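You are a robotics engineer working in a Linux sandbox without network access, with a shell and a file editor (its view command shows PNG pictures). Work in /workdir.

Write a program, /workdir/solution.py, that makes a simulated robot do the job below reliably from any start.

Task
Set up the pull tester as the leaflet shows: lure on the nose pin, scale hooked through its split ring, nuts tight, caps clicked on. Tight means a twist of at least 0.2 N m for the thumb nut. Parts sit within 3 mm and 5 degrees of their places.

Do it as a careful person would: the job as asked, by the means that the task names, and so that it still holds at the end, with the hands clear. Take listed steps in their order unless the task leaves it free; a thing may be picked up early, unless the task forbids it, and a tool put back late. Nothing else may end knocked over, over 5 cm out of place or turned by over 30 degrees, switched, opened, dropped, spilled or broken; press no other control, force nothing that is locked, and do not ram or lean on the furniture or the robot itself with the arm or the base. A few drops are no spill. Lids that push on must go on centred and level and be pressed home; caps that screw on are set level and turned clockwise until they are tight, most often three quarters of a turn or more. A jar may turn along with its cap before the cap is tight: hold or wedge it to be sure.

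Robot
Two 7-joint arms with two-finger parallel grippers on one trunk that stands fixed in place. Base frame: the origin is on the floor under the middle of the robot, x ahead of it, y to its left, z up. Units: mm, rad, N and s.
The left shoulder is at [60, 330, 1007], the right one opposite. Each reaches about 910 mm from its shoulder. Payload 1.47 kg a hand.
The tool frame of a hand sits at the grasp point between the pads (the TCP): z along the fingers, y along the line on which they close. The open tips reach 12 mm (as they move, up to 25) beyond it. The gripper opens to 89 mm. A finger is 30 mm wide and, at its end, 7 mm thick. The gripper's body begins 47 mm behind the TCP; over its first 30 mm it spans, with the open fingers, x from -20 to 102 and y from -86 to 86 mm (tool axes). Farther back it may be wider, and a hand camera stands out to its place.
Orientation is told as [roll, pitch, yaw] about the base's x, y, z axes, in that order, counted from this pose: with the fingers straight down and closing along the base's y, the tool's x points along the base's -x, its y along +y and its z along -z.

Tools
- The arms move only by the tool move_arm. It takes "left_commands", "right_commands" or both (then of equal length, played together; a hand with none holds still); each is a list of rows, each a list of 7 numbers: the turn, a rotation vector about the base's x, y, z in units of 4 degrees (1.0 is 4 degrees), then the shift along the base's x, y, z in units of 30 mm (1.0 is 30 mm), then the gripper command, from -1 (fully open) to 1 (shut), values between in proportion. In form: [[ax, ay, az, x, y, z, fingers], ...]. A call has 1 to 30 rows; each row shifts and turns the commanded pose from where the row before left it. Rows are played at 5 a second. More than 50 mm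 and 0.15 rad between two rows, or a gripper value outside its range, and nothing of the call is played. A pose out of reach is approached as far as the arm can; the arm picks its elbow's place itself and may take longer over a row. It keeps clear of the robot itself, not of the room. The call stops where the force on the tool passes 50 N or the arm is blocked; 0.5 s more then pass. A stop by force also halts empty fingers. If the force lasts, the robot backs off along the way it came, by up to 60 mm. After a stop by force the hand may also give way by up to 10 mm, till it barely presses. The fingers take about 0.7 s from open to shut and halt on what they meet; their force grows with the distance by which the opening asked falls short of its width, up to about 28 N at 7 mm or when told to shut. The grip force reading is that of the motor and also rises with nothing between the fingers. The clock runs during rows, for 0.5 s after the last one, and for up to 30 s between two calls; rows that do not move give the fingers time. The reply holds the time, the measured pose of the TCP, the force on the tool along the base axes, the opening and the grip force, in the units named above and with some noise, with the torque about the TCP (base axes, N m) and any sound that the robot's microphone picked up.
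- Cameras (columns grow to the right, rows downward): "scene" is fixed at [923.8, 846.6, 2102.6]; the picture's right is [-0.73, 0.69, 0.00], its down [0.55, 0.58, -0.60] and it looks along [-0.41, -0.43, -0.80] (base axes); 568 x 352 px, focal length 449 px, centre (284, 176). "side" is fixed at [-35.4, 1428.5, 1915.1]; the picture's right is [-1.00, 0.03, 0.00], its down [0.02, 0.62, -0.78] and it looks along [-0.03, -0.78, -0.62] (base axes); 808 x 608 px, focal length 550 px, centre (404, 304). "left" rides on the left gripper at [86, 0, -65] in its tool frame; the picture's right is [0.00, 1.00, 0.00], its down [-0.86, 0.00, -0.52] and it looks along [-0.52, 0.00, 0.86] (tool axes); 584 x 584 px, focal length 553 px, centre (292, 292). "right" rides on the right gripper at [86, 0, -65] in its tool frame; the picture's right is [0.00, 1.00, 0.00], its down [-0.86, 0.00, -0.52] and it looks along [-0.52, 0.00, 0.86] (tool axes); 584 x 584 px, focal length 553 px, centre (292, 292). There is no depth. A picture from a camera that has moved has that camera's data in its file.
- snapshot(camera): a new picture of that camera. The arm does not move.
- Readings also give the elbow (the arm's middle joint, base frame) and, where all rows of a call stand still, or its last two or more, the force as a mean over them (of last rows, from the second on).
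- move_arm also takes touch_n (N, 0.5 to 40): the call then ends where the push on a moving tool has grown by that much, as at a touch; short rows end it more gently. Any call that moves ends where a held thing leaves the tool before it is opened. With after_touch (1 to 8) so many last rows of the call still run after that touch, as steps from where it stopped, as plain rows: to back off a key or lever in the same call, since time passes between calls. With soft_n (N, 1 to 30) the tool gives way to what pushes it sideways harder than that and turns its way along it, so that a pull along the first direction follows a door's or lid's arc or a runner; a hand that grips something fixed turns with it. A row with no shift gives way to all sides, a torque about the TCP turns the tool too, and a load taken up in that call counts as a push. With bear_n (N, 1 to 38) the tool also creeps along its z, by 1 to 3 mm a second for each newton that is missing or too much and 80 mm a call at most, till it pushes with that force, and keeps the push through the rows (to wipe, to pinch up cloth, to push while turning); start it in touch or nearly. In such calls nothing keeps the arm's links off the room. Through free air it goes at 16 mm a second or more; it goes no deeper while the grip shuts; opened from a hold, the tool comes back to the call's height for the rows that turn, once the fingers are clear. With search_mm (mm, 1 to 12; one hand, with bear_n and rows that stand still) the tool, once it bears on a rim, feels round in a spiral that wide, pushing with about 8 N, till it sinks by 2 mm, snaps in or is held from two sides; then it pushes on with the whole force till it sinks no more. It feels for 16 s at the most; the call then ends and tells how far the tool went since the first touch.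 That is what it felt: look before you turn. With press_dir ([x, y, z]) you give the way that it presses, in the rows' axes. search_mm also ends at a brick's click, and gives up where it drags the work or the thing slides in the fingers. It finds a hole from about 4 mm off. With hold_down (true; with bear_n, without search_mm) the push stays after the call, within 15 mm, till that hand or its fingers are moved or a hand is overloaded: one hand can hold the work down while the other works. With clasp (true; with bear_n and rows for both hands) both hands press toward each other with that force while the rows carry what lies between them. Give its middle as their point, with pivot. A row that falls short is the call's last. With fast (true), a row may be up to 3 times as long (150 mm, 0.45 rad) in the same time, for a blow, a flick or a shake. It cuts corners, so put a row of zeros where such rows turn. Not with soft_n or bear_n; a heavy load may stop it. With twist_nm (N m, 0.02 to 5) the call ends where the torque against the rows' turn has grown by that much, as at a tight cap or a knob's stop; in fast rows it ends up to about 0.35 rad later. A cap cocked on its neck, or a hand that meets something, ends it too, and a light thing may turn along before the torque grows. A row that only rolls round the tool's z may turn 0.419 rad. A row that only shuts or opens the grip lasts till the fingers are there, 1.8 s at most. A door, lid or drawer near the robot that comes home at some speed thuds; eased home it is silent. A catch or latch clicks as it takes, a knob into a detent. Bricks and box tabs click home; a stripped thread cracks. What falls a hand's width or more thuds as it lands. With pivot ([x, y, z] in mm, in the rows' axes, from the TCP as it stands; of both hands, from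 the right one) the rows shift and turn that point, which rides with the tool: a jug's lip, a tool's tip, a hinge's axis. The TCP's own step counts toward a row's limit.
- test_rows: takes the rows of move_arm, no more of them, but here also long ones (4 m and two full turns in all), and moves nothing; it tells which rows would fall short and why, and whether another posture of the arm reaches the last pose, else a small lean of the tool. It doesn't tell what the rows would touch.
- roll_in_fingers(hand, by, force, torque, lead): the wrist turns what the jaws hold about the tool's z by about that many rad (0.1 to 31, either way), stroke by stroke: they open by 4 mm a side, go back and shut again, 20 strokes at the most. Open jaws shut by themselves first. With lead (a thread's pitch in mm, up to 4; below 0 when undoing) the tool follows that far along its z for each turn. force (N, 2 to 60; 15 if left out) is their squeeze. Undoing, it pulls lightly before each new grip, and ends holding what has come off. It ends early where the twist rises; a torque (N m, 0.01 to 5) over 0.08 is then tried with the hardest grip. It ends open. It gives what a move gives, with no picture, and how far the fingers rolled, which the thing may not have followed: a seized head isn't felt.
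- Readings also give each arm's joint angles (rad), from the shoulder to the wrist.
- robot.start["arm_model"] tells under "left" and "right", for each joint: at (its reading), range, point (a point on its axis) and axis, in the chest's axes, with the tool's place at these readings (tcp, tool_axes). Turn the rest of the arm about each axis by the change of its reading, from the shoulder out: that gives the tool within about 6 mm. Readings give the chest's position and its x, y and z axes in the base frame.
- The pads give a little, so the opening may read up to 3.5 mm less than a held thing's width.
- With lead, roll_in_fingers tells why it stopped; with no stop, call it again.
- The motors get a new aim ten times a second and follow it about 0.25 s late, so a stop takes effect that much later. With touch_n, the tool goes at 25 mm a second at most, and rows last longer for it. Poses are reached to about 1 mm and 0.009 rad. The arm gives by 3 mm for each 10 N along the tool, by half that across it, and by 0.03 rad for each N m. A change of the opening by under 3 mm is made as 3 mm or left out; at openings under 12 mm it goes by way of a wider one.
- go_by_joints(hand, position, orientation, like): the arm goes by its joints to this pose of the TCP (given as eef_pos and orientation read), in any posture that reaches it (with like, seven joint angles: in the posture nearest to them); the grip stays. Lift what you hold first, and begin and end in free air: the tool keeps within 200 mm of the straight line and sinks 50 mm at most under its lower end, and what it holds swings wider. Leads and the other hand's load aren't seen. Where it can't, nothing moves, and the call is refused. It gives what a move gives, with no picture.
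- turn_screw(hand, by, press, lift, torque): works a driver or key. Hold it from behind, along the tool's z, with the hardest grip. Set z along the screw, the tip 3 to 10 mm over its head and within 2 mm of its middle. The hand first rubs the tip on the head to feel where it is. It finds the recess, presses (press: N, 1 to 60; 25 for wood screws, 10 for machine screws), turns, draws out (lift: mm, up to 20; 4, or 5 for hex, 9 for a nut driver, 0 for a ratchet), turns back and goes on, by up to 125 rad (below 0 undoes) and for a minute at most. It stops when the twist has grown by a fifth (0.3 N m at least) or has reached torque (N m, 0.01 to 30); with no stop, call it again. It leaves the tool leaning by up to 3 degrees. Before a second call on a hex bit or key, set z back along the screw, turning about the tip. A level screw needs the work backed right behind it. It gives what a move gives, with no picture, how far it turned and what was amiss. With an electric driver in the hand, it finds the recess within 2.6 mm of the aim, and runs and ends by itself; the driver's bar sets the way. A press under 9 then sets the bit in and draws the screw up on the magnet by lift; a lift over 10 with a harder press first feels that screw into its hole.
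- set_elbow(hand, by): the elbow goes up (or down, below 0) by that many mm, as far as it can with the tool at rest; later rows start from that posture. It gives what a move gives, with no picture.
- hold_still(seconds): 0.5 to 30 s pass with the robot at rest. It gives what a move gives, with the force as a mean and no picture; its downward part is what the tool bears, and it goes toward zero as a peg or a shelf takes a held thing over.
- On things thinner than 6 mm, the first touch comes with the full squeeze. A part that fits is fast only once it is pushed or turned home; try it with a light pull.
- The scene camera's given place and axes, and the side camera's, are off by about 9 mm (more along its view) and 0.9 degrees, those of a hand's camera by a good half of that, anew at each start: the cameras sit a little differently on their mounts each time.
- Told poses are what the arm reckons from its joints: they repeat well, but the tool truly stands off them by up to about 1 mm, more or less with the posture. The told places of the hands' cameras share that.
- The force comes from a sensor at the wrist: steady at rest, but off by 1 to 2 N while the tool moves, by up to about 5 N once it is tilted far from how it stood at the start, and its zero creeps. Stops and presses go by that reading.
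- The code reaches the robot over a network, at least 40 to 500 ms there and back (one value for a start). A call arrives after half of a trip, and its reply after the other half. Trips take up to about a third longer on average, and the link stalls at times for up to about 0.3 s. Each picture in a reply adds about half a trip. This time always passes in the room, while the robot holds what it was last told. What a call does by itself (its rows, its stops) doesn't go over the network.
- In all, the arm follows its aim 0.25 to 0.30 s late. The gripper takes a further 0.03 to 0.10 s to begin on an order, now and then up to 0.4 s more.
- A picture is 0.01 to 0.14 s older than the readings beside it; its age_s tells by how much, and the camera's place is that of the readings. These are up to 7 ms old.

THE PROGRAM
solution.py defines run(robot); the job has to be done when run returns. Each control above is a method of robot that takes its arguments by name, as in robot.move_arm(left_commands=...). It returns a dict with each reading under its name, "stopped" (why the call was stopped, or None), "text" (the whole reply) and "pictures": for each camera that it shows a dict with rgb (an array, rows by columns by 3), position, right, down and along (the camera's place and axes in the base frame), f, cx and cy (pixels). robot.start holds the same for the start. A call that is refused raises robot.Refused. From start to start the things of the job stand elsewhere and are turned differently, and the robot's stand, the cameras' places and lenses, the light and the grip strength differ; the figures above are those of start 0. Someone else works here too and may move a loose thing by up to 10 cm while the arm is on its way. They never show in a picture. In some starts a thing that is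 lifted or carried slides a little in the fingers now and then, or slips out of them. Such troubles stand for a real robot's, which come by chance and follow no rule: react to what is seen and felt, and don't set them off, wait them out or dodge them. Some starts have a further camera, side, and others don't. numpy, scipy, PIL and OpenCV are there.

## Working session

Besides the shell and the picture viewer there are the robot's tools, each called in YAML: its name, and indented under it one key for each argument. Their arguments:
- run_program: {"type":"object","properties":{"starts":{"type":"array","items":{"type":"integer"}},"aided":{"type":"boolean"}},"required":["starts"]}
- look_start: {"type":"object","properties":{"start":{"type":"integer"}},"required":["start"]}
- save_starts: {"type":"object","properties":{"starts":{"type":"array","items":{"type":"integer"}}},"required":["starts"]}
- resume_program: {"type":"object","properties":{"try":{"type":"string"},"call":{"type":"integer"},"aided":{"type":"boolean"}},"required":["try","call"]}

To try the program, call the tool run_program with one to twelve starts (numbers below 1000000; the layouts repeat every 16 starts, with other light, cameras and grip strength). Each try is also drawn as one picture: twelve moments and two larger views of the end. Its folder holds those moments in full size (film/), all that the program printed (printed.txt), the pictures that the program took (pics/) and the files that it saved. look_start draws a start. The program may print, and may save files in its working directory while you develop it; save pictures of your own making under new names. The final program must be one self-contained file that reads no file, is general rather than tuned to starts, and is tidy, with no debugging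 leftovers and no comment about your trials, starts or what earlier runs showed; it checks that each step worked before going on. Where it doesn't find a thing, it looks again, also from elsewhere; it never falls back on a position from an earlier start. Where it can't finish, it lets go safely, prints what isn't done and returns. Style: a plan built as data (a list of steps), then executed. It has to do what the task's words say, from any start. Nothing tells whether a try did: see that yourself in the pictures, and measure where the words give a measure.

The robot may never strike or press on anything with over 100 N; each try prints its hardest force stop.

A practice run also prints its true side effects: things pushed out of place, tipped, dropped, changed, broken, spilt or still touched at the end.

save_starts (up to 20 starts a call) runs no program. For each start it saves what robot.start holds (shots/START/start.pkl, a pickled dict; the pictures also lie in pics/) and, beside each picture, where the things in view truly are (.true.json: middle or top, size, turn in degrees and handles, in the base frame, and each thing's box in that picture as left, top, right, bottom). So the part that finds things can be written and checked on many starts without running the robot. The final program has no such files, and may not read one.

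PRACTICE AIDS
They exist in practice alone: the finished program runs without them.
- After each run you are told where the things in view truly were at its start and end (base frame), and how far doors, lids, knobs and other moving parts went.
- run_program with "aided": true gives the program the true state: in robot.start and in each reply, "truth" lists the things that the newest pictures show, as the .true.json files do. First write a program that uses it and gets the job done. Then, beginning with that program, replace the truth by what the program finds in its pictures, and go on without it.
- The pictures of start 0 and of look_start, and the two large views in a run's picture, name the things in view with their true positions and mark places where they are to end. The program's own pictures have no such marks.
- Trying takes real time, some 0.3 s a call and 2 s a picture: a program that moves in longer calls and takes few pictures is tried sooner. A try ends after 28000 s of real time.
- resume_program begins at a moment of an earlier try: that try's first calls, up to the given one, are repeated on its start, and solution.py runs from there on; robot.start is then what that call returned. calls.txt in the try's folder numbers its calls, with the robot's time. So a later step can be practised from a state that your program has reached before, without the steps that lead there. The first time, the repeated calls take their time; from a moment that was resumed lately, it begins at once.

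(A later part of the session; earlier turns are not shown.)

```bash
cd /workdir; cat src/e_arm.py src/f_plan.py
```

```text
# ---------------------------------------------------------------------------
# The arms
# ---------------------------------------------------------------------------

class Setback(Exception):
    """Something did not go as it should; the step is taken up again from a new look."""


class Miss(Setback):
    """The fingers can't get hold of the part as it lies."""


class Slip(Setback):
    """The part has left the fingers."""


class Impasse(Exception):
    """The job can't go on."""


DOWN = np.diag([-1.0, 1.0, -1.0])
SHOULDER = (60, 330, 0)
LINKS = np.array([(0, 0, 0), (0, 0, 293), (52.5, 0, 0), (-77.5, 0, 342.5), (0, 0, 0), (-76, 0, 97), (0, 0, 149.8)])
REACH = 642.0               # of the wrist from the shoulder
STEEPEST = 1.1              # lean of the tool
CARRY_HEIGHT = 115.0        # over the table, for the lowest point of a hand and its load
QUICK, STEADY, SLOW = 40.0, 5.0, 1.5      # mm in a row


class Arm:
    def __init__(self, robot, name, readings):
        self.robot, self.name, self.readings = robot, name, readings
        self.side = 1 if name == 'left' else -1
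        self.shoulder = readings['chest position'] + np.multiply(SHOULDER, (1, self.side, 1))
        self.lens = Lens()
        self.opening, self.parked, self.snapped = WIDEST, False, False
        self.held = self.grip = None        # the thing in the fingers, and its pose in the tool's frame

    # -- geometry, for postures with the elbow straight up

    def joints(self, T):
        """The joint angles for these poses of the tool, and the wrist's distance from the shoulder."""
        upper, fore = LINKS[1] + LINKS[2], LINKS[3]
        a, b, z = norm(upper), norm(fore), T[..., :3, 2]
        flange = T[..., :3, 3] - (LINKS[5] + LINKS[6])[2] * z - self.shoulder
        along = unit(flange)
        for _ in range(8):
            aside = unit(dot(along, z)[..., None] * z - along)
            wrist = flange - LINKS[5, 0] * aside
            span = np.clip(norm(wrist), 100, a + b - 0.01)
            heading, slope = np.arctan2(wrist[..., 1], wrist[..., 0]), np.arccos(unit(wrist)[..., 2])
            lift = slope - np.arccos((a * a + span ** 2 - b * b) / (2 * a * span)) - math.atan2(upper[0], upper[2])
            drop = slope + np.arccos((b * b + span ** 2 - a * a) / (2 * b * span)) - math.atan2(fore[0], fore[2])
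            along = np.stack([np.sin(drop) * np.cos(heading), np.sin(drop) * np.sin(heading), np.cos(drop)], -1)
        elbow, bend, x = np.stack([-np.sin(heading), np.cos(heading), 0 * heading], -1), np.cross(z, aside), T[..., :3, 0]
        twist = np.arctan2(dot(np.cross(elbow, bend), along), dot(elbow, bend))
        roll = np.arctan2(dot(np.cross(x, aside), z), -dot(aside, x))
        return np.stack([-self.side * heading, lift, 0 * lift, drop - lift, -self.side * twist,
                         np.arccos(np.clip(dot(along, z), -1, 1)), -self.side * roll], -1), norm(wrist)

    def tool(self, joints):
        T = pose(self.shoulder)
        for i, link in enumerate(LINKS):
            T = T @ pose(R=rot(joints[..., i, None] * (EY if i % 2 else -self.side * EZ))) @ pose(link)
        return T @ pose(R=rot(PI * EZ))

    def strain(self, T):
        """A cost for each pose of the tool: it grows near the arm's limits and is infinite beyond them."""
        q, span = self.joints(T)
        left = np.min([(REACH - span) / 30, (span - 260) / 60, (2.85 - np.abs(q[..., 6])) / 0.4,
                       (q[..., 5] - 0.25) / 0.25, (2.6 - q[..., 5]) / 0.3, (1.9 - np.abs(q[..., 4])) / 0.5], axis=0)
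        return np.where(left > 0, np.maximum(1 - left, 0), np.inf)

    def raised(self, T, rise):
        """That pose so much higher, and drawn in toward the shoulder as far as the reach needs it."""
        T = shifted(T, rise * EZ)
        for _ in range(40):
            if self.joints(T)[1] > REACH:
                T = shifted(T, 3 * unit((self.shoulder - T[:3, 3]) * (1, 1, 0)))
        return T

    def outline(self):
        """Points on the hand and on its load, in the tool's frame."""
        load = [apply(self.grip, self.held.shape.skin)] if self.held else []
        return np.vstack([hand_outline(18, round(self.read('gripper_width') / 10 + 0.4) * 10)] + load)

    def above(self, T, table):
        return self.raised(T, max(0.0, table + CARRY_HEIGHT - apply(T, self.outline())[:, 2].min()))

    # -- readings

    def read(self, what):
        return np.array(self.readings[f'{self.name}_{what}'], float)

    @property
    def T(self):
        return pose(self.read('eef_pos') + self.lens.shift,
                    Rotation.from_euler('xyz', self.read('orientation')).as_matrix() @ DOWN)

    def listen(self, reply):
        self.snapped |= 'snap' in reply['text'].partition('heard')[2]
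        return reply

    def look(self):
        picture = self.listen(self.robot.snapshot(camera=self.name))['pictures'][self.name]
        return View(picture, self.lens, self.lens.tool(picture, self.read('eef_pos')), self.read('gripper_width'))

    # -- moves

    def call(self, control, **arguments):
        """Runs a control, and tells whether it was stopped."""
        self.parked = False
        self.readings.update(self.listen(control(**arguments)))
        if self.held:
            self.held.T = self.T @ self.grip
            if self.read('gripper_width') < min(hold[1] for hold in self.held.kind.holds) * 0.5:
                thing, self.held = self.held, None
                raise Slip(f'the {thing.kind.name} slipped out of the fingers')
        return bool(self.readings['stopped'])

    def play(self, poses, **options):
        """Plays one row for each pose, and tells whether they were stopped."""
        grip = 1 - 2 * self.opening / WIDEST
        rows = [np.round([*rotvec(B[:3, :3] @ A[:3, :3].T) / math.radians(4), *(B - A)[:3, 3] / 30, grip], 5).tolist()
                for A, B in itertools.pairwise([self.T, *poses])]
        return any(self.call(self.robot.move_arm, **{f'{self.name}_commands': rows[i:i + 30]}, **options)
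                   for i in range(0, len(rows), 30))

    def stay(self, rows=1, **options):
        return self.play([self.T] * rows, **options)

    def follow(self, legs, **options):
        """Goes in straight lines through (pose, mm in a row) pairs, and tells whether it was stopped."""
        poses, at = [], self.T
        for T, pace in legs:
            turn, shift = rotvec(T[:3, :3] @ at[:3, :3].T), T[:3, 3] - at[:3, 3]
            count = math.ceil(max(norm(shift) / pace, norm(turn) / min(0.14, pace / 50), 0.1))
            poses += [pose(at[:3, 3] + share * shift, rot(share * turn) @ at[:3, :3])
                      for share in np.arange(1, count + 1) / count]
            at = T
        return self.play(poses, **options)

    def move(self, *legs, **options):
        if self.follow(legs, **options):
            raise Setback('the hand met something on its way')

    def fingers(self, opening):
        self.opening = min(opening, WIDEST)
        self.stay()

    def clearance(self, route, ground):
        """By how much the hand and its load clear the room when the joints turn evenly from pose to pose."""
        ends = np.vstack([self.read('joint angles'), self.joints(np.array(route))[0]])
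        path = np.linspace(ends[:-1], ends[1:], 16).reshape(-1, 7)
        points = apply(self.tool(path), self.outline())
        return min(ground.gap(points, 20).min(), points[..., 2].min() - ground.table - 75)

    def travel(self, T, ground):
        """Goes there through free air: straight, or else by way of higher poses."""
        def back(T):
            return self.raised(shifted(T, -120 * EX * (T[0, 3] > 500)), 130)

        routes = [[T], [self.raised(self.T, 50), T], [self.raised(T, 50), T], [back(T), T], [back(self.T), T],
                  [self.raised(self.T, 70), self.raised(T, 70), T], [back(self.T), back(T), T]]
        routes = [route for route in routes if len(route) == 1 or np.isfinite(self.strain(np.array(route[:-1]))).all()]
        for stop in max(routes, key=lambda route: min(self.clearance(route, ground), 15) - 2 * len(route)):
            self.swing_to(stop)
        self.stay()

    def swing_to(self, T):
        """Turns the joints evenly till the tool has this pose."""
        joints, angles = self.joints(T)[0], Rotation.from_matrix(T[:3, :3] @ DOWN).as_euler('xyz')
        try:
            stopped = self.call(self.robot.go_by_joints, hand=self.name, position=(T[:3, 3] - self.lens.shift).tolist(),
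                                orientation=angles.tolist(), like=joints.tolist())
        except self.robot.Refused:
            count = 2 + int(np.abs(joints - self.read('joint angles')).max() / 0.1)
            way = self.tool(np.linspace(self.read('joint angles'), joints, count))[1:-1]
            stopped = self.follow([(stop, QUICK) for stop in (*way, T)])
        if stopped:
            raise Setback('the arm was stopped on its way')

    def park(self, ground):
        if not self.parked:
            self.travel(pose(self.shoulder + (330, 60 * self.side, 80), rot(PI * EZ) @ DOWN), ground)
            self.parked = True


# ---------------------------------------------------------------------------
# Choosing views, grasps and places to set a part down between two grasps
# ---------------------------------------------------------------------------

SLACK = 4.5     # between an open finger and the part
FOCUSES = [(580, 0), (470, 0), (520, 200), (520, -200)]     # about which parts are set down on their way
TIGHT = 0.21    # N m
PITCH = 1.0     # of the studs' thread


def facing(eyes, target, ups):
    """The poses of the tool for which the camera looks from each eye at the target."""
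    along = unit(target - eyes)
    right = unit(np.cross(along, ups))
    return pose(eyes, np.stack([right, np.cross(along, right), along], -1)) @ inv(CAMERA)


def choose_view(arms, target, distance, ground, in_the_way, taken, rolled):
    """An arm and a pose from which it sees the target, well apart from the views already taken.

    `rolled` is the weight of having the camera turned differently about its own axis too."""
    far, slant, heading, roll = (a.ravel() for a in np.meshgrid(
        (1, 1.2, 1.5, 2), (0.2, 0.45, 0.7), np.arange(12) * PI / 6, np.arange(8) * PI / 4))
    rays = np.column_stack([np.sin(slant) * np.cos(heading), np.sin(slant) * np.sin(heading), np.cos(slant)])
    tools = facing(target + distance * far[:, None] * rays, target, rot(roll[:, None] * EZ) @ EX)
    points = apply(tools, hand_outline())
    free = (tools[:, 2, 2] < -math.cos(STEEPEST)) & (ground.gap(points, 20) > 20)
    free &= points[..., 2].min(1) > ground.table + 95
    sight = target + rays[:, None] * np.arange(15, 200, 6)[:, None]
    costs = 3 * far + 2 * np.abs(slant - 0.47) + 3 * (in_the_way.gap(sight) < 0) + np.where(free, 0, np.inf)
    for view in taken:
        costs += 4 * np.maximum(1 - np.arccos(np.clip(rays @ unit(view.eye - target), -1, 1)) / 0.9, 0)
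        costs += rolled * np.maximum(tools[:, :3, 1] @ view.tool[:3, 1], 0)
    costs = np.array([costs + arm.strain(tools) + 1.5 * arm.parked
                      + 0.6 * np.abs(arm.joints(tools)[0] - arm.read('joint angles')).max(1) for arm in arms])
    which, best = np.unravel_index(costs.argmin(), costs.shape)
    if np.isinf(costs[which, best]):
        raise Setback('no hand can look there')
    return arms[which], tools[best]


@functools.cache
class Grasps:
    """The ways to grip a kind of part: the tool's pose in the part's frame, the width, where the pads bear, a cost."""

    def __init__(self, kind):
        found = [grasp for hold in kind.holds for grasp in self.around(kind, *hold)]
        self.T, self.width, self.spot, self.cost = map(np.array, zip(*found))

    @staticmethod
    def around(kind, axis, width, centre, half):
        face = np.unique(np.array(list(itertools.product(np.linspace(-1, 1, 7), repeat=3))) * half, axis=0)
        boxes = np.sort(hand_boxes(width + 1, width + 2 * SLACK), axis=-1)
        cloud = thinned(kind.shape.cloud, 5) - centre
        asides = (-10, -5, 0, 5, 10) if kind.round else (-10, 0, 10)
        for y, angle in itertools.product((axis, -axis), np.arange(36) * PI / 18):
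            z = rot(angle * axis) @ np.roll(axis, 1)
            R = np.stack([np.cross(y, z), y, z], 1)
            spots, body = face @ R, cloud @ R
            reaches = [(spots[:, 2].min() + depth, asides, 3) for depth in (3.2, 5, 7.5, 11, 16, 24)]
            if kind.sheet and abs(z[0]) > 0.7:      # where it lies flat, the pads' corners go down to its underside
                reaches += [((kind.sheet / 2 - 0.4 - 15 * abs(R[0, 0])) / abs(z[0]) - aside * R[0, 0] / z[0], [aside], 1.4)
                            for aside in (-16, -12, 0, 12, 16)]
            for tip, xs, least in reaches:
                origins = np.outer(xs, EX) + (tip - fingertip(width)) * EZ
                near = body[(np.abs(body[:, 1]) > width / 2) | (body[:, 2] < origins[0, 2] - 45), None]
                for origin in origins if tip < spots[:, 2].max() + 8 else ():
                    inset = np.minimum(15 - np.abs(spots[:, 0] - origin[0]), tip - spots[:, 2])
                    in_the_way = ((near - origin > boxes[..., 0]) & (near - origin < boxes[..., 1])).all(-1)
                    if inset.max() > least and not in_the_way.any():
                        touched = face[inset > 0] + centre
                        spot = touched.mean(0)
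                        cost = 6 / inset.max() + 4 / (2 + norm(touched.std(0))) + norm(spot - kind.middle) / 60
                        yield pose(centre + R @ origin, R), width, spot, cost


def approach(T):
    """The way along which the open fingers leave a part: as near to straight up as their planes allow."""
    return unit(EZ - T[2, 1] * T[:3, 1])


def rate_tools(arms, tools, widths, ground, rise):
    """A cost for each arm and each pose of the tool; infinite where it can't get there, or rise from there."""
    costs = np.where(tools[:, 2, 2] < -math.cos(STEEPEST), 3 * (1 + tools[:, 2, 2]), np.inf)
    for width in np.unique(widths):
        ends, body = hand_points(width, width + 2 * SLACK)
        checks = ((hand_outline(width, width + 2 * SLACK), 0, 0.2, 0.2), (ends, 2, 0.2, 3), (body, 8, 4, 10))
        for points, grow, least, ample in checks:
            left = np.flatnonzero(np.isfinite(costs) & (widths == width))
            for some in np.array_split(left, 1 + len(left) * len(points) // 50000):
                gap = ground.gap(apply(tools[some], points), grow)
                costs[some] += np.where(gap > least, np.maximum(1 - gap / ample, 0) + 6 * (gap < 1.2), np.inf)
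    left, costs = np.isfinite(costs), np.tile(costs, (len(arms), 1))
    costs[:, left] += [np.maximum(arm.strain(tools[left]), arm.strain(shifted(tools[left], rise * EZ))) for arm in arms]
    return costs


class Station:
    """A pose of a part, and what it costs each arm to have each grasp on it there.

    With `askew`, the pads may also meet the part at so slight an angle that it rolls into line as they shut."""

    def __init__(self, arms, kind, T, ground, rise=25, askew=(0,)):
        grasps = Grasps(kind)
        spins, angles = np.repeat(kind.spins, len(askew), axis=0), np.tile(askew, len(kind.spins))
        tools = np.array([T @ spin @ turned(grasps.T, angle * grasps.T[:, :3, 0], grasps.spot) if angle
                          else T @ spin @ grasps.T for spin, angle in zip(spins, angles)])
        costs = rate_tools(arms, tools.reshape(-1, 4, 4), np.tile(grasps.width, len(tools)), ground, rise)
        costs = costs.reshape(len(arms), len(tools), -1) + 20 * np.abs(angles)[:, None]
        costs += 2 * np.abs(tools[..., 2, 1]) * kind.round
        best = costs.argmin(1)
        self.costs, self.poses = costs.min(1), T @ spins[best]
        self.tools = np.float32(tools[best, np.arange(len(grasps.T))])


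def free_places(kind, R, room, ground, focus):
    """Poses with this tilt on flat, empty spots near the focus."""
    grid = Grid((570, 0), (130, 300), 10.0)
    spots = grid.points(0).reshape(-1, 3)
    for yaw in np.arange(0, 2 * PI, 2 * PI if kind.round and abs(R[2, 2]) > 0.9 else PI / 6):
        poses = pose(spots - rot(yaw * EZ) @ R @ kind.middle, rot(yaw * EZ) @ R)
        space = ground.space(room)[ground.index(apply(poses, kind.shape.skin))].min(1)
        merit = np.minimum(space, 40) - np.abs(spots[:, 1] - focus[1]) / 8 - np.maximum(spots[:, 0] - focus[0], 0) / 4
        merit[space < 10] = -np.inf
        if np.isfinite(merit.max()):
            yield ground.drop(kind.shape.hull, poses[merit.argmax()], 0)


def stopovers(arms, kind, room, ground, focus):
    """(station where the part is let go, station where it then lies, cost) for each way to set it down."""
    for i, rest in enumerate(kind.rests):
        size = np.ptp(kind.shape.hull @ rest.T, axis=0)
        for T in free_places(kind, rest, room, ground, focus):
            lying = Station(arms, kind, T, ground)
            yield lying, lying, 3 + 0.5 * size[2] / size[:2].min()
            for lean in (lean for index, lean in kind.rolls if index == i):
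                leaning = ground.drop(kind.shape.hull, turned(T, T[:3, :3] @ lean, apply(T, kind.middle)), 0)
                yield Station(arms, kind, leaning, ground), lying, 5


Carry = collections.namedtuple('Carry', 'arm grasp width start tool end last')


def plan_carry(arms, thing, goal, room, last_costs, doubts, focuses):
    """The next carry on the cheapest way to the goal, which is a Station.

    Stopovers near the focuses change the grasp or the arm."""
    kind, grasps, ground = thing.kind, Grasps(thing.kind), Ground(room.table, room.without(thing))
    start = Station(arms, kind, thing.T, ground)
    if start.costs.min() > 2:
        start = Station(arms, kind, thing.T, ground, askew=(0, -0.12, 0.12))
    if np.isinf(start.costs.min()):
        raise Miss(f'no grasp fits the {kind.name} where it lies')
    grip, ways, onward = grasps.cost + doubts, [], [goal.costs + last_costs]
    totals, least = start.costs + grip + np.array(onward), (start.costs + grip).min() + (onward[0] + grip).min()
    for count, focus in enumerate(focuses):
        if totals.min() > least + (25 if count else 4):
            ways += stopovers(arms, kind, room, ground, focus)
            for _ in range(4):
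                best = np.min(onward, axis=0) + grip
                onward = onward[:1] + [put.costs + cost + (get.costs + best).min() for put, get, cost in ways]
            totals = start.costs + grip + np.array(onward)
    stations = [goal] + [put for put, _, _ in ways]
    if np.isinf(totals.min()):
        raise Miss(f'no grasp takes the {kind.name} to its place')
    where, arm, i = np.unravel_index(totals.argmin(), totals.shape)
    return Carry(arms[arm], grasps.T[i], grasps.width[i], start.poses[arm, i], start.tools[arm, i].astype(float),
                 stations[where].poses[arm, i], where == 0)


def rate_pushes(arms, points, grounds):
    """The cheapest way to have the ends of the shut fingers at each of these points in turn: cost, arm and tool poses."""
    lean, heading = (a.reshape(-1, 1) for a in np.meshgrid(np.arange(-4, 5) * 0.15, np.arange(24) * PI / 12))
    R = rot(heading * EZ) @ rot(lean * EY) @ DOWN
    corners = np.column_stack([-15 * np.sign(R[:, 2, 0].round(3)), 0 * lean, fingertip(0) + 0 * lean])
    tools = pose(points[:, None] - (R @ corners[..., None])[..., 0], R)
    costs = sum(rate_tools(arms, stop, np.zeros(len(R)), ground, 25) for stop, ground in zip(tools, grounds))
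    which, best = np.unravel_index((costs + 0.5 * (lean[:, 0] != 0)).argmin(), costs.shape)
    return costs[which, best], arms[which], tools[:, best]


def choose_shove(arms, thing, room, random):
    """An arm, and the first and last pose of its tool, for pushing a part out into the open."""
    ground, cluttered = Ground(room.table, room.without(thing)), Ground(room.table, room.things)
    skin, cloud = apply(thing.T, thing.shape.skin), apply(thing.T, thing.shape.cloud) - thing.middle
    found = [(math.inf, None, None)]
    for way, length in itertools.product(rot(np.outer(np.arange(12) * PI / 6, EZ)) @ EX, (20, 40, 70)):
        path = skin + np.linspace(0, length, 12)[:, None, None] * way
        met = cloud[np.abs(cloud @ np.cross(way, EZ)) < 10]
        rear = -(met @ way).min()
        line = thing.middle + (np.linspace(-22, length - 8, 12) - rear)[:, None] * way
        line[:, 2] = ground.height(line, 16).max() + 1.9
        if (line[0, 2] < thing.middle[2] + met[:, 2].max() - 1.5 and ground.gap(path, -3).min() > -2
                and room.bare[room.grid.index(path[-1])].all()):
            cost, arm, tools = rate_pushes(arms, line[[0, -1]], (cluttered, ground))
            space = min(ground.space(room)[ground.index(path[-1])].min(), 20)
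            found.append((cost - space / 2 + length / 10 + rear / 4 + 3 * random.random(), arm, tools))
    cost, arm, tools = min(found, key=operator.itemgetter(0))
    if np.isinf(cost):
        raise Setback(f'the {thing.kind.name} can be neither gripped nor pushed free')
    return arm, tools


class Twister:
    """The arm and the grasp that turn the nut at this place in the least time, stroke by stroke."""

    def __init__(self, arms, place, ground):
        grasps, count = Grasps(NUT), len(NUT.spins)
        tools = ((place @ NUT.spins)[:, None] @ grasps.T).reshape(-1, 4, 4)
        costs = rate_tools(arms, tools, np.tile(grasps.width, count), ground, 35).reshape(len(arms), count, -1)
        paces = 0.095 / np.sqrt(np.maximum(norm(grasps.T[:, :2, 2]), 0.1))
        spans = np.arange(2, 20)
        totals = np.array([np.max([np.roll(costs, i, axis=1) for i in range(span + 1)], axis=0)
                           + grasps.cost + 12 / span + 0.5 / paces for span in spans])
        if np.isinf(totals.min()):
            raise Setback('no hand can turn the nut')
        span, arm, first, i = np.unravel_index(totals.argmin(), totals.shape)
        self.arm, self.grasp, self.width, self.pace = arms[arm], grasps.T[i], grasps.width[i], paces[i]
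        self.start, self.span = place @ NUT.spins[first], spans[span] * 2 * PI / count

    def tool(self, angle):
        """The tool's pose so far into a stroke."""
        return self.start @ pose(-angle / (2 * PI) * PITCH * EZ, rot(-angle * EZ)) @ self.grasp

    def angle(self):
        D = inv(self.start) @ self.arm.T @ inv(self.grasp)
        return self.span / 2 + wrap(-math.atan2(D[1, 0], D[0, 0]) - self.span / 2)

    def turn(self, to, **options):
        angles = np.linspace(self.angle(), to, 2 + int(abs(to - self.angle()) / self.pace))[1:]
        return self.arm.play([self.tool(angle) for angle in angles], fast=bool(self.pace > 0.14), **options)

    def back(self):
        self.arm.fingers(self.width + 2 * SLACK)
        if self.turn(0):
            raise Setback('the hand met something at the nut')

    def grip(self):
        self.arm.fingers(0)
        if abs(self.arm.read('gripper_width') - self.width) > 3:
            raise Setback('the fingers did not close on the nut')

    def stroke(self, most):
        """Turns the nut till the twist has grown by `most`. Tells by what angle, and whether it was so."""
        self.grip()
        resisted, angle = self.turn(self.span, twist_nm=most), self.angle()
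        self.back()
        return angle, resisted

    def twist(self):
        lever = (self.arm.T[:3, 3] - self.start[:3, 3]) / 1000
        return (self.arm.read('ft_torque') + np.cross(lever, self.arm.read('contact_force')))[2]

    def test(self):
        """The twist that the nut bears as the fingers go slowly over one of its flats."""
        idle, loaded = [], []
        for _ in range(3):
            self.arm.stay()
            idle.append(self.twist())
        self.grip()
        for angle in np.linspace(0.08, min(self.span, 0.7), 9):
            self.turn(angle)
            loaded.append(self.twist())
            if loaded[-1] > np.mean(idle) + 2 * TIGHT:
                break
        self.back()
        return np.mean(sorted(loaded)[-2:]) - np.mean(idle)
```

```bash
cd /workdir; cat src/d_search.py
```

```text
# ---------------------------------------------------------------------------
# Finding things by their colours
# ---------------------------------------------------------------------------

# Against the board's grey, as logarithms: lightness, red over green, green over blue; then the spread of each.
COLOURS = {
    'wood': [(0.0, 0.28, 0.40, 0.3, 0.045, 0.06), (-0.35, 0.37, 0.47, 0.5, 0.06, 0.09)],
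    'grey': [(-0.03, 0.0, 0.0, 0.1, 0.035, 0.035), (-0.03, 0.0, 0.0, 0.17, 0.035, 0.035)],
    'blue': [(-0.2, -0.10, -0.11, 0.25, 0.05, 0.05)],
    'cloth': [(-0.45, -0.42, -0.10, 0.35, 0.12, 0.07)],
    'white': [(0.9, 0.0, 0.05, 0.2, 0.05, 0.06), (0.3, 0.06, 0.11, 0.4, 0.04, 0.05)],
    'black': [(-1.3, 0.04, 0.03, 0.45, 0.08, 0.09), (-1.4, 0.17, 0.19, 0.35, 0.07, 0.08),
              (-0.65, 0.03, 0.02, 0.22, 0.03, 0.03)],
    'steel': [(-0.8, -0.1, -0.1, 0.5, 0.15, 0.15), (0.6, 0.0, 0.0, 0.5, 0.05, 0.06), (-0.1, 0.06, 0.08, 0.45, 0.06, 0.08)],
    'paper': [(0.45, 0.10, 0.14, 0.3, 0.05, 0.05), (-0.9, -0.02, 0.02, 0.45, 0.12, 0.14)],
    'red': [(-0.65, 1.53, 0.12, 0.4, 0.18, 0.08)],
    'orange': [(0.2, 0.76, 0.54, 0.2, 0.11, 0.09), (-0.3, 0.93, 0.74, 0.45, 0.09, 0.13)],
    'amber': [(-0.4, 0.64, 0.78, 0.35, 0.13, 0.17), (-0.55, 0.74, 1.1, 0.35, 0.09, 0.18)],
    'brass': [(-0.3, 0.40, 1.2, 0.4, 0.06, 0.2), (0.85, 0.0, 0.6, 0.2, 0.06, 0.3),
              (0.45, 0.18, 1.08, 0.25, 0.12, 0.2), (-1.1, 0.42, 1.05, 0.35, 0.13, 0.32)],
    'dial': [(0.6, 0.14, 0.6, 0.2, 0.07, 0.15), (0.2, 0.27, 0.98, 0.3, 0.08, 0.16), (-0.6, 0.35, 1.0, 0.5, 0.1, 0.3)],
    'yellow': [(0.3, 0.25, 1.15, 0.2, 0.08, 0.22), (-0.25, 0.35, 1.37, 0.45, 0.06, 0.18)],
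    'belly': [(-0.25, 0.21, 0.8, 0.35, 0.16, 0.14), (-1.0, 0.1, 0.45, 0.6, 0.15, 0.28)],
    'back': [(-1.3, -0.22, 0.39, 0.45, 0.2, 0.18), (-1.5, 0.0, 0.1, 0.5, 0.1, 0.1)],
}
SHINY = ('brass', 'dial', 'steel')
NEUTRAL = ('grey', 'black')     # their lightness counts against that of the board close by
CONVINCING = 0.55               # the share of a part's edges that the pictures bear out
TABLE_HEIGHT = 740.0
WORKSPACE = ((700, 0), (420, 850))


def colour_odds(view, room):
    """For each colour, a picture of the log odds (within -2 and 2) that a pixel has it."""
    if view.colours is None:
        r, g, b = np.log(np.float32(view.small / view.lens.grey + 0.08)).transpose(2, 0, 1)
        light = (r + g + b) / 3
        plain = np.exp(3 * light - 200 * ((r - g) ** 2 + (g - b) ** 2)) * (light < 0.45)
        shade = light - cv2.blur(plain * light, (75, 75)) / (cv2.blur(plain, (75, 75)) + 0.02)

        def density(features, row):
            return np.exp(-0.5 * sum(((f - m) / s) ** 2 for f, m, s in zip(features, row, row[3:]))) / math.prod(row[3:])

        likely = {name: sum(density((shade if name in NEUTRAL else light, r - g, g - b), row) for row in rows) / len(rows)
                  for name, rows in COLOURS.items()}
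        board, bed = (np.float32(view.cover(thing.shape.solids, thing.T, 2)) for thing in (room.board, room.bed))
        common = {'wood': 1, 'grey': board, 'blue': bed, 'cloth': 0.3 * (1 - board)}
        shares = {name: likely[name] * common.get(name, 0.04) for name in COLOURS}
        total = sum(shares.values())
        view.colours = {name: np.float16(np.clip(np.log((likely[name] + 0.01) / (total - shares[name] + 1)), -2, 2))
                        for name in COLOURS}
        for name in SHINY:
            view.colours[name][(view.small.min(-1) > 175) & (r + g + b > 1.5) & (view.colours[name] < 1)] = 1
        view.colours['any'] = np.zeros(r.shape, np.float16)
    return view.colours


class Grid:
    """Square cells on the table."""

    def __init__(self, middle, half, cell):
        self.origin, self.cell = np.subtract(middle[:2], half), cell
        self.shape = tuple(int(2 * h / cell) + 1 for h in half)

    def points(self, z):
        cells = np.indices(self.shape).transpose(1, 2, 0)
        return np.dstack([self.origin + cells * self.cell, np.full(self.shape, z)])

    def index(self, points):
        cells = np.rint((points[..., :2] - self.origin) / self.cell).astype(int)
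        return np.clip(cells[..., 0], 0, self.shape[0] - 1), np.clip(cells[..., 1], 0, self.shape[1] - 1)

    def chart(self, views, pictures, z):
        """The mean of the views' pictures over the level z, and where it is known; the last channel weighs them."""
        points = self.points(z)
        total = sum(cv2.remap(picture, np.float32(view.project(points) / 2 - 0.25), None, cv2.INTER_LINEAR)
                    for view, picture in zip(views, pictures))
        return total[..., :-1] / np.maximum(total[..., -1:], 1), np.minimum(total[..., -1], 1)


class Ground(Grid):
    """The height of the table and of these things on it."""

    def __init__(self, table, things):
        super().__init__(*WORKSPACE, 1.0)
        self.table, self.grown = table, {0: np.full(self.shape, table, np.float32)}
        for thing in things:
            for corners, planes in thing.shape.solids:
                self.add(apply(thing.T, corners), planes @ inv(thing.T))
            wires = apply(thing.T, thing.shape.rounds[:, :3])
            np.maximum.at(self.grown[0], self.index(wires), wires[:, 2])

    def add(self, corners, planes):
        cells = np.column_stack(self.index(corners))
        low, high = cells.min(0), cells.max(0) + 1
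        inside = np.zeros(high - low, np.uint8)
        cv2.fillConvexPoly(inside, cv2.convexHull(np.int32(cells - low)[:, ::-1]), 1)
        x, y = (self.origin[i] + np.arange(low[i], high[i]) for i in range(2))
        top = np.min([-(a * x[:, None] + b * y + d) / c for a, b, c, d in planes if c > 0.2], axis=0)
        window = self.grown[0][low[0]:high[0], low[1]:high[1]]
        np.maximum(window, inside * np.clip(top, corners[:, 2].min(), corners[:, 2].max()), out=window)

    def height(self, points, grow=0):
        """The height under the points, with all outlines grown (or shrunk) by so many mm."""
        if grow not in self.grown:
            self.grown[grow] = (cv2.dilate if grow > 0 else cv2.erode)(self.grown[0], disc(abs(grow)))
        return self.grown[grow][self.index(points)]

    def gap(self, points, grow=0):
        """By how much the lowest of the points (last axis but one) clears the ground."""
        return (points[..., 2] - self.height(points, grow)).min(-1)

    def space(self, room):
        """For each cell, how far the bare table or the bare board reaches around it."""
        if 'space' not in self.grown:
            bare = cv2.erode(np.uint8(room.bare), disc(4))[room.grid.index(self.points(0))]
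            levels = (bare & (np.abs(self.grown[0] - z) < 0.5) for z in (room.table, room.table + BOARD_THICKNESS))
            self.grown['space'] = sum(cv2.distanceTransform(level, cv2.DIST_L2, 3) for level in levels)
        return self.grown['space']

    def drop(self, points, poses, grow=-4):
        return shifted(poses, -self.gap(apply(poses, points), grow)[..., None] * EZ)


def disc(radius):
    return cv2.getStructuringElement(cv2.MORPH_ELLIPSE, (2 * radius + 1,) * 2)


def slide(chart, template):
    return cv2.filter2D(np.float32(chart), -1, np.float32(template), borderType=cv2.BORDER_CONSTANT)


def find_board(views):
    """The pose of the board, which with the bed on it is the one large thing that is not the table's warm colour."""
    grid, pictures = Grid(*WORKSPACE, 4.0), []
    for view in views:
        warmth = np.log((view.small[..., 0] + 6.0) / (view.small[..., 2] + 6.0))
        shown = ~view.fingers(6)
        cold = np.clip(np.percentile(warmth[shown], 85) - warmth, 0, 1)
        pictures.append(np.float32(np.dstack([cold * shown, shown])))
    cold, known = grid.chart(views, pictures, TABLE_HEIGHT + 15)
    best, cells = (0, None), Grid((0, 0), (280, 400), grid.cell).points(0)
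    for yaw in np.radians(np.arange(-24, 25, 3)):
        local = cells @ rot(yaw * EZ)
        on_board = (np.abs(local[..., :2]) < (120, 350)).all(-1)
        on_bed = (np.abs(local - BED_ON_BOARD)[..., :2] < (50, 180)).all(-1)
        template = 0.66 * on_board + 0.3 * on_bed
        gain = 2 * slide(cold[..., 0], template) - slide(known, template ** 2)
        share = gain.max() / (template ** 2).sum()
        if share > best[0]:
            place = grid.points(TABLE_HEIGHT + BOARD_THICKNESS)[np.unravel_index(gain.argmax(), gain.shape)]
            best = (share, pose(place, rot(yaw * EZ)))
    return best[1] if best[0] > 0.45 else None


def board_grey(views, board, bed):
    points = apply(board.T, board.shape.patches[(board.shape.colours == 'grey') & (board.shape.patches[:, 5] > 0), :3])
    samples = []
    for view in views:
        pixels = view.project(points)
        u, v = (pixels[view.inside(pixels, 10) & ~view.hidden(points, [bed])] / 2).astype(int).T
        samples.append(view.small[v, u])
    return np.median(np.vstack(samples), axis=0)


class Room:
    """All that has been found: the furniture of the job, the parts, and the stretch of table that parts may lie on."""

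    def __init__(self, board, bed):
        self.board, self.bed, self.things = board, bed, [board, bed]
        self.table = board.T[2, 3] - BOARD_THICKNESS
        self.grid = Grid(*WORKSPACE, 4.0)
        self.bare = np.ones(self.grid.shape, bool)

    def without(self, thing):
        return [other for other in self.things if other is not thing]

    def fixed(self):
        return [thing for thing in self.things if thing.home is not None or not thing.kind.holds]

    def loose(self):
        return [thing for thing in self.things if thing.home is None and thing.kind.holds]

    def level(self):
        """Takes the heights of board, table and leaflet from the bed, whose edges are the sharpest."""
        self.table = self.bed.T[2, 3] - BED_THICKNESS - BOARD_THICKNESS
        for thing in self.without(self.bed):
            thing.T[2, 3] = self.table + BOARD_THICKNESS * (thing is self.board)

    def add_leaflet(self, views):
        behind = self.board.T @ pose([(255, y, -BOARD_THICKNESS) for y in (-120, 0, 120)])
        leaflet = Thing(LEAFLET, Search(LEAFLET, views, self, []).climb(behind, 22, 0.06, 0, 11)[0])
        fit(views, {leaflet: [5, 5, 0.01, 1e-4, 1e-4, 0.03]}, self.things, ROUGH)
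        self.things.append(leaflet)

    def chart_table(self, views):
        """Keeps the board and the wood around it, and so leaves out the floor, the wall and large things."""
        pictures = []
        for view in views:
            shown = ~np.any([view.fingers(2)] + [view.cover(thing.shape.solids, thing.T, 2) for thing in self.fixed()], 0)
            pictures.append(np.float32(np.dstack([(colour_odds(view, self)['wood'] > 0) * shown, shown])))
        wood = self.grid.chart(views, pictures, self.table)[0][..., 0] > 0.4
        wood = cv2.morphologyEx(np.uint8(wood), cv2.MORPH_OPEN, disc(2)) > 0
        on_board = (np.abs(apply(inv(self.board.T), self.grid.points(0))[..., :2]) < (135, 365)).all(-1)
        self.bare = cv2.erode(cv2.morphologyEx(np.uint8(wood | on_board), cv2.MORPH_CLOSE, disc(12)), disc(1)) > 0

    def off_table(self, view):
        v, u = np.indices(view.small.shape[:2]) * 2 + 0.5
        rays = np.dstack([u - view.centre[0], v - view.centre[1], np.full(u.shape, view.f)]) @ view.T[:3, :3].T
        hits = view.eye + rays * (self.table - view.eye[2]) / np.minimum(rays[..., 2:], -1)
        return ~self.bare[self.grid.index(hits)]


class Search:
    """What some views say about where a part of one kind may be, the other things being where they are.

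    Parts that are fitted higher over the bed than `level` lie on it, and not under it."""

    def __init__(self, kind, views, room, others, level=math.inf):
        self.kind, self.room, self.others = kind, room, others
        self.ground = Ground(room.table, [thing for thing in room.fixed()
                                          if thing in others and (thing.home is None or thing.home[2, 3] < level)])
        self.names, codes = np.unique(kind.shape.colours, return_inverse=True)
        self.least = 0.42 if 'black' in self.names else 0.27        # shadows pass for black
        self.random = np.random.default_rng(0)
        areas, count = kind.shape.patches[:, 6], 2000 if kind is LEAFLET else 240
        picked = np.searchsorted(np.cumsum(areas), (np.arange(count) + self.random.random(count)) / count * areas.sum())
        self.patches, self.codes, self.area = kind.shape.patches[picked], codes[picked], areas.sum() / count
        self.pictures = {view: self.evidence(view) for view in views}
        self.backdrop = functools.cache(self.backdrop)

    def evidence(self, view):
        """The odds for each of the part's colours, and as last channel how much a pixel counts."""
        odds = colour_odds(view, self.room)
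        picture = np.float32(np.dstack([odds[name] for name in self.names] + [odds['any'] + 1]))
        for thing in self.others:
            if thing.kind is not BOARD and view.inside(view.project(thing.middle), -400):
                taken = view.cover(thing.shape.solids[thing.kind is BED:], thing.T, 2)
                if thing in self.room.fixed() and thing.kind is not LEAFLET:
                    theirs = np.max([odds[name][taken] for name in set(thing.shape.colours) - {'any'}], axis=0)
                    taken[taken] = theirs > picture[taken, :-1][:, self.names != 'any'].max(-1) - 1
                picture[taken] = np.append(np.full(len(self.names), -0.1), 0.2)
        picture[view.fingers(2) | self.room.off_table(view)] = 0
        picture[[0, -1]] = picture[:, [0, -1]] = 0
        return picture

    def backdrop(self, view):
        """Points on the edges of the other things, and how plainly this view shows each."""
        found = [Edges(view, thing, self.others, 3) for thing in self.others if thing.kind is not LEAFLET]
        return (np.vstack([apply(edges.thing.T, edges.points) for edges in found] + [np.zeros((0, 3))]),
                np.concatenate([(edges.misses(0.7)[1] - 0.25) * np.minimum(edges.weights, 1) for edges in found] + [[]]))

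    def seen_through(self, thing, view):
        """How much shows of other things' edges that the part would hide."""
        points, plainness = self.backdrop(view)
        return max(plainness[view.hidden(points, [thing])].sum(), 0)

    def seeing(self, points):
        return [view for view in self.pictures if view.inside(view.project(points), 5).any()]

    def weigh(self, poses):
        """For each pose: the mean odds over what shows, the area that a view shows, and the share that is seen."""
        points = apply(poses, self.patches[:, :3])
        normals = self.patches[:, 3:6] @ np.swapaxes(poses[..., :3, :3], -1, -2)
        odds, area, looks = np.zeros((3,) + points.shape[:-1])
        for view in self.seeing(points[..., ::24, :]):
            facing = np.maximum(dot(normals, unit(view.eye - points)), 0) * self.area
            u, v = np.moveaxis(np.clip(view.project(points) / 2 + 0.25, 0, view.size // 2 - 1).astype(int), -1, 0)
            counts = self.pictures[view][v, u, -1]
            odds += self.pictures[view][v, u, self.codes] * facing
            area += counts * facing
            looks += counts
        odds, area = dot(odds, 1 / np.maximum(looks, 1)), dot(area, 1 / np.maximum(looks, 1))
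        return odds / np.maximum(area, 1), area, np.minimum(looks, 1).mean(-1)

    def score(self, poses):
        odds, area, _ = self.weigh(poses)
        return np.sqrt(area) * (odds - 1 + np.cos(self.kind.leaning(poses)))

    def climb(self, poses, shift, turn, tilt, rounds):
        """Improves each pose by trying many near it, and nearer with each round. Returns them best first."""
        parents = np.repeat(poses[:, None], 4, axis=1)
        for narrow in 0.75 ** np.arange(rounds):
            tried = np.tile(parents, (1, 9, 1, 1))
            steps = self.random.normal(size=tried.shape[:2] + (6,)) * narrow * [shift, shift, 0, tilt, tilt, turn]
            steps *= self.random.random(steps.shape) < 0.6
            steps[:, :4] = 0
            tried = shifted(turned(tried, steps[..., 3:], apply(tried, self.kind.middle)), steps[..., :3])
            tried = self.ground.drop(self.kind.shape.skin, tried)
            scores = self.score(tried)
            parents = np.take_along_axis(tried, np.argsort(-scores, axis=1)[:, :4, None, None], axis=1)
        return parents[np.argsort(-scores.max(1)), 0]

    def guesses(self, middle, half):
        """For the strongest patches of the part's telling colours: the part lying there in each of its ways."""
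        kind, grid = self.kind, Grid(middle, half, 4.0)
        telling = ~np.isin(self.names, ('any', 'steel'))
        marked = self.patches[telling[self.codes], :3]
        anchor, size = marked.mean(0), norm(marked.std(0))
        pictures = [np.dstack([np.maximum(picture[..., :-1][..., telling].max(-1), 0), picture[..., -1]])
                    for picture in self.pictures.values()]
        chart = grid.chart(self.pictures, pictures, self.room.table + 20)[0][..., 0]
        heat = cv2.GaussianBlur(chart, (0, 0), 0.6 * size / grid.cell, borderType=cv2.BORDER_CONSTANT)
        peaks = np.argwhere((heat == cv2.dilate(heat, disc(4))) & (heat > max(0.08, 0.25 * heat.max())))
        found = []
        for peak in sorted(peaks, key=lambda peak: -heat[tuple(peak)])[:10]:
            R = rot(np.outer(np.arange(24) * PI / 12, EZ)) @ np.array(kind.rests)[:, None]
            poses = self.ground.drop(kind.shape.skin, pose(np.append(grid.origin + grid.cell * peak, 0) - R @ anchor, R))
            scores = self.score(poses)
            found.append((scores.max(), poses[np.arange(len(poses)), scores.argmax(1)]))
        return [poses for _, poses in sorted(found, key=lambda pair: -pair[0])]

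    def rested(self, T):
        """The pose that the part tips into from this one, its middle staying over the same spot."""
        turns = np.arange(13) * 2.4
        ways = np.column_stack([np.cos(turns), np.sin(turns), 0 * turns]) * (turns > 0)[:, None]
        angle = 0.06
        for _ in range(30):
            tried = self.ground.drop(self.kind.shape.cloud, turned(T, angle * ways, apply(T, self.kind.middle)), -1)
            best = (apply(tried, self.kind.middle)[:, 2] + 0.02 * (turns > 0)).argmin()
            T, angle, ways = tried[best], angle * (1 if best else 0.5), ways @ rot(0.3 * EZ)
            if angle < 0.01:
                break
        return T

    def sharpen(self, T, passes, resting):
        """The part fitted to the edges near that pose, with marks for the fit."""
        thing = Thing(self.kind, self.rested(self.kind.levelled(T)) if resting else T)
        views = self.seeing(apply(T, thing.shape.hull))
        flat = resting and self.kind.leaning(thing.T) < 0.04
        if flat:
            thing.T = self.ground.drop(thing.shape.cloud, self.kind.levelled(thing.T), -1)
        rise, tilt = (0.2, 0.002) if flat else (0.7, 0.04) if resting else (2, 0.1)
        fit(views, {thing: [3, 3, rise, tilt, tilt, 0.2]}, self.others, passes)
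        borne, due = support(views, thing, self.others)
        thing.through = sum(self.seen_through(thing, view) for view in views) / max(due, 1)
        borne -= 2 * thing.through * due
        odds, area, thing.seen = self.weigh(thing.T)
        cloud = apply(thing.T, thing.shape.cloud)
        afloat = max(self.ground.gap(cloud, -1), -self.ground.gap(cloud, -4))
        thing.odds, thing.borne, thing.resting, thing.afloat = odds, borne / max(due, 40), resting, afloat
        thing.merit = (((1 + 0.06 * resting) * borne - 0.33 * due) / max(len(views), 1) + 0.015 * odds * area
                       - 2 * np.clip(afloat - 1, 0, 3) + 2 * thing.T[2, 2])
        return thing

    def best_of(self, poses, ways, *rivals):
        things = [self.sharpen(T, ROUGH[1:] + FINE, resting) for T in poses for resting in ways]
        return max(things + list(rivals), key=operator.attrgetter('merit'))

    def settle(self, poses):
        """The best of these poses and of others turned from it."""
        pair = [self.best_of(poses, [resting]) for resting in (False, True)]
        best = self.best_of([], [], *pair)
        if best.odds > 0 and best.borne > 0.15:
            if self.kind.leaning(best.T) > 0.04 or best.borne < CONVINCING:
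                pair[0] = self.best_of([best.T @ shake for shake in self.kind.shakes], [False], pair[0])
            for thing in pair:
                best = self.best_of([thing.T @ twin for twin in self.kind.twins], [thing.resting], thing, best)
            best = self.best_of([best.T], (False, True), best)
        return best

    def likely(self, thing):
        return thing.odds > min(0.3, 1.8 - 4 * thing.borne) and thing.borne > self.least

    def find(self, middle, half, known=()):
        """Goes through the spots where the part may be till it is plainly there, and else takes the likeliest."""
        found = []
        for poses in self.guesses(middle, half) or [()]:
            if len(poses):
                poses = self.climb(self.climb(poses, 6, 0.2, 0.2, 3)[:3], 3, 0.12, 0.15, 8)
                scores = self.score(poses)
                poses = poses[scores >= scores[0] - 0.3 * abs(scores[0])]
            poses, known = [*poses, *known], ()
            found += filter(self.likely, [self.settle(poses)] if poses else [])
            if any(thing.borne > CONVINCING and thing.odds > 0.7 for thing in found):
                break
        return max(found, key=operator.attrgetter('merit'), default=None)


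def confirm(thing, view, room):
    """Whether one more view shows the part where its earlier views did; if so, it is fitted to them all."""
    others, again = room.without(thing), Thing(thing.kind, thing.T)
    tilt = 0.03 if thing.kind.leaning(thing.T) > 0.02 else 0.002
    fit(thing.views + [view], {again: [1, 1, 0.3, tilt, tilt, 0.02]}, others, ROUGH[1:] + FINE)
    fit([view], {again: [0.5, 0.5, 0.1, 0.002, 0.002, 0.005]}, others, ROUGH[2:] + FINE)
    borne, due = support([view], again, others)
    odds = Search(thing.kind, [view], room, others).weigh(again.T)[0]
    thing.T = again.T
    return odds > 0 and borne > 0.15 * due


def find_in_hand(view, thing, others):
    """The pose of a held part. It counts as slid or turned between the pads only where the picture clearly says so."""
    axes, pads = view.tool[:3, :3], apply(view.tool, 16 * EZ)
    roll = 0.05 if thing.kind is LURE else 0.008

    def fitted(T, spreads, passes):
        guess = Thing(thing.kind, T)
        fit([view], {guess: spreads}, others, passes, axes, lying=False)
        borne, due = support([view], guess, others)
        return borne / (due + 15), due, guess.T

    share, due, still = fitted(thing.T, [0.5, 0.3, 0.5, roll, 0.01, roll], ROUGH[2:] + FINE)
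    slid = max((fitted(shifted(turned(thing.T, axes @ (0, turn, 0), pads), axes @ (x, 0, z)),
                       [1.5, 0.4, 1.5, roll, 0.03, roll], ROUGH + FINE)
                for x, z, turn in np.vstack([np.zeros(3), np.diag([4, 4, 0.15]), -np.diag([4, 4, 0.15])])),
               key=operator.itemgetter(0))
    return slid[2] if slid[0] > share + 0.1 and due > 35 else still
```

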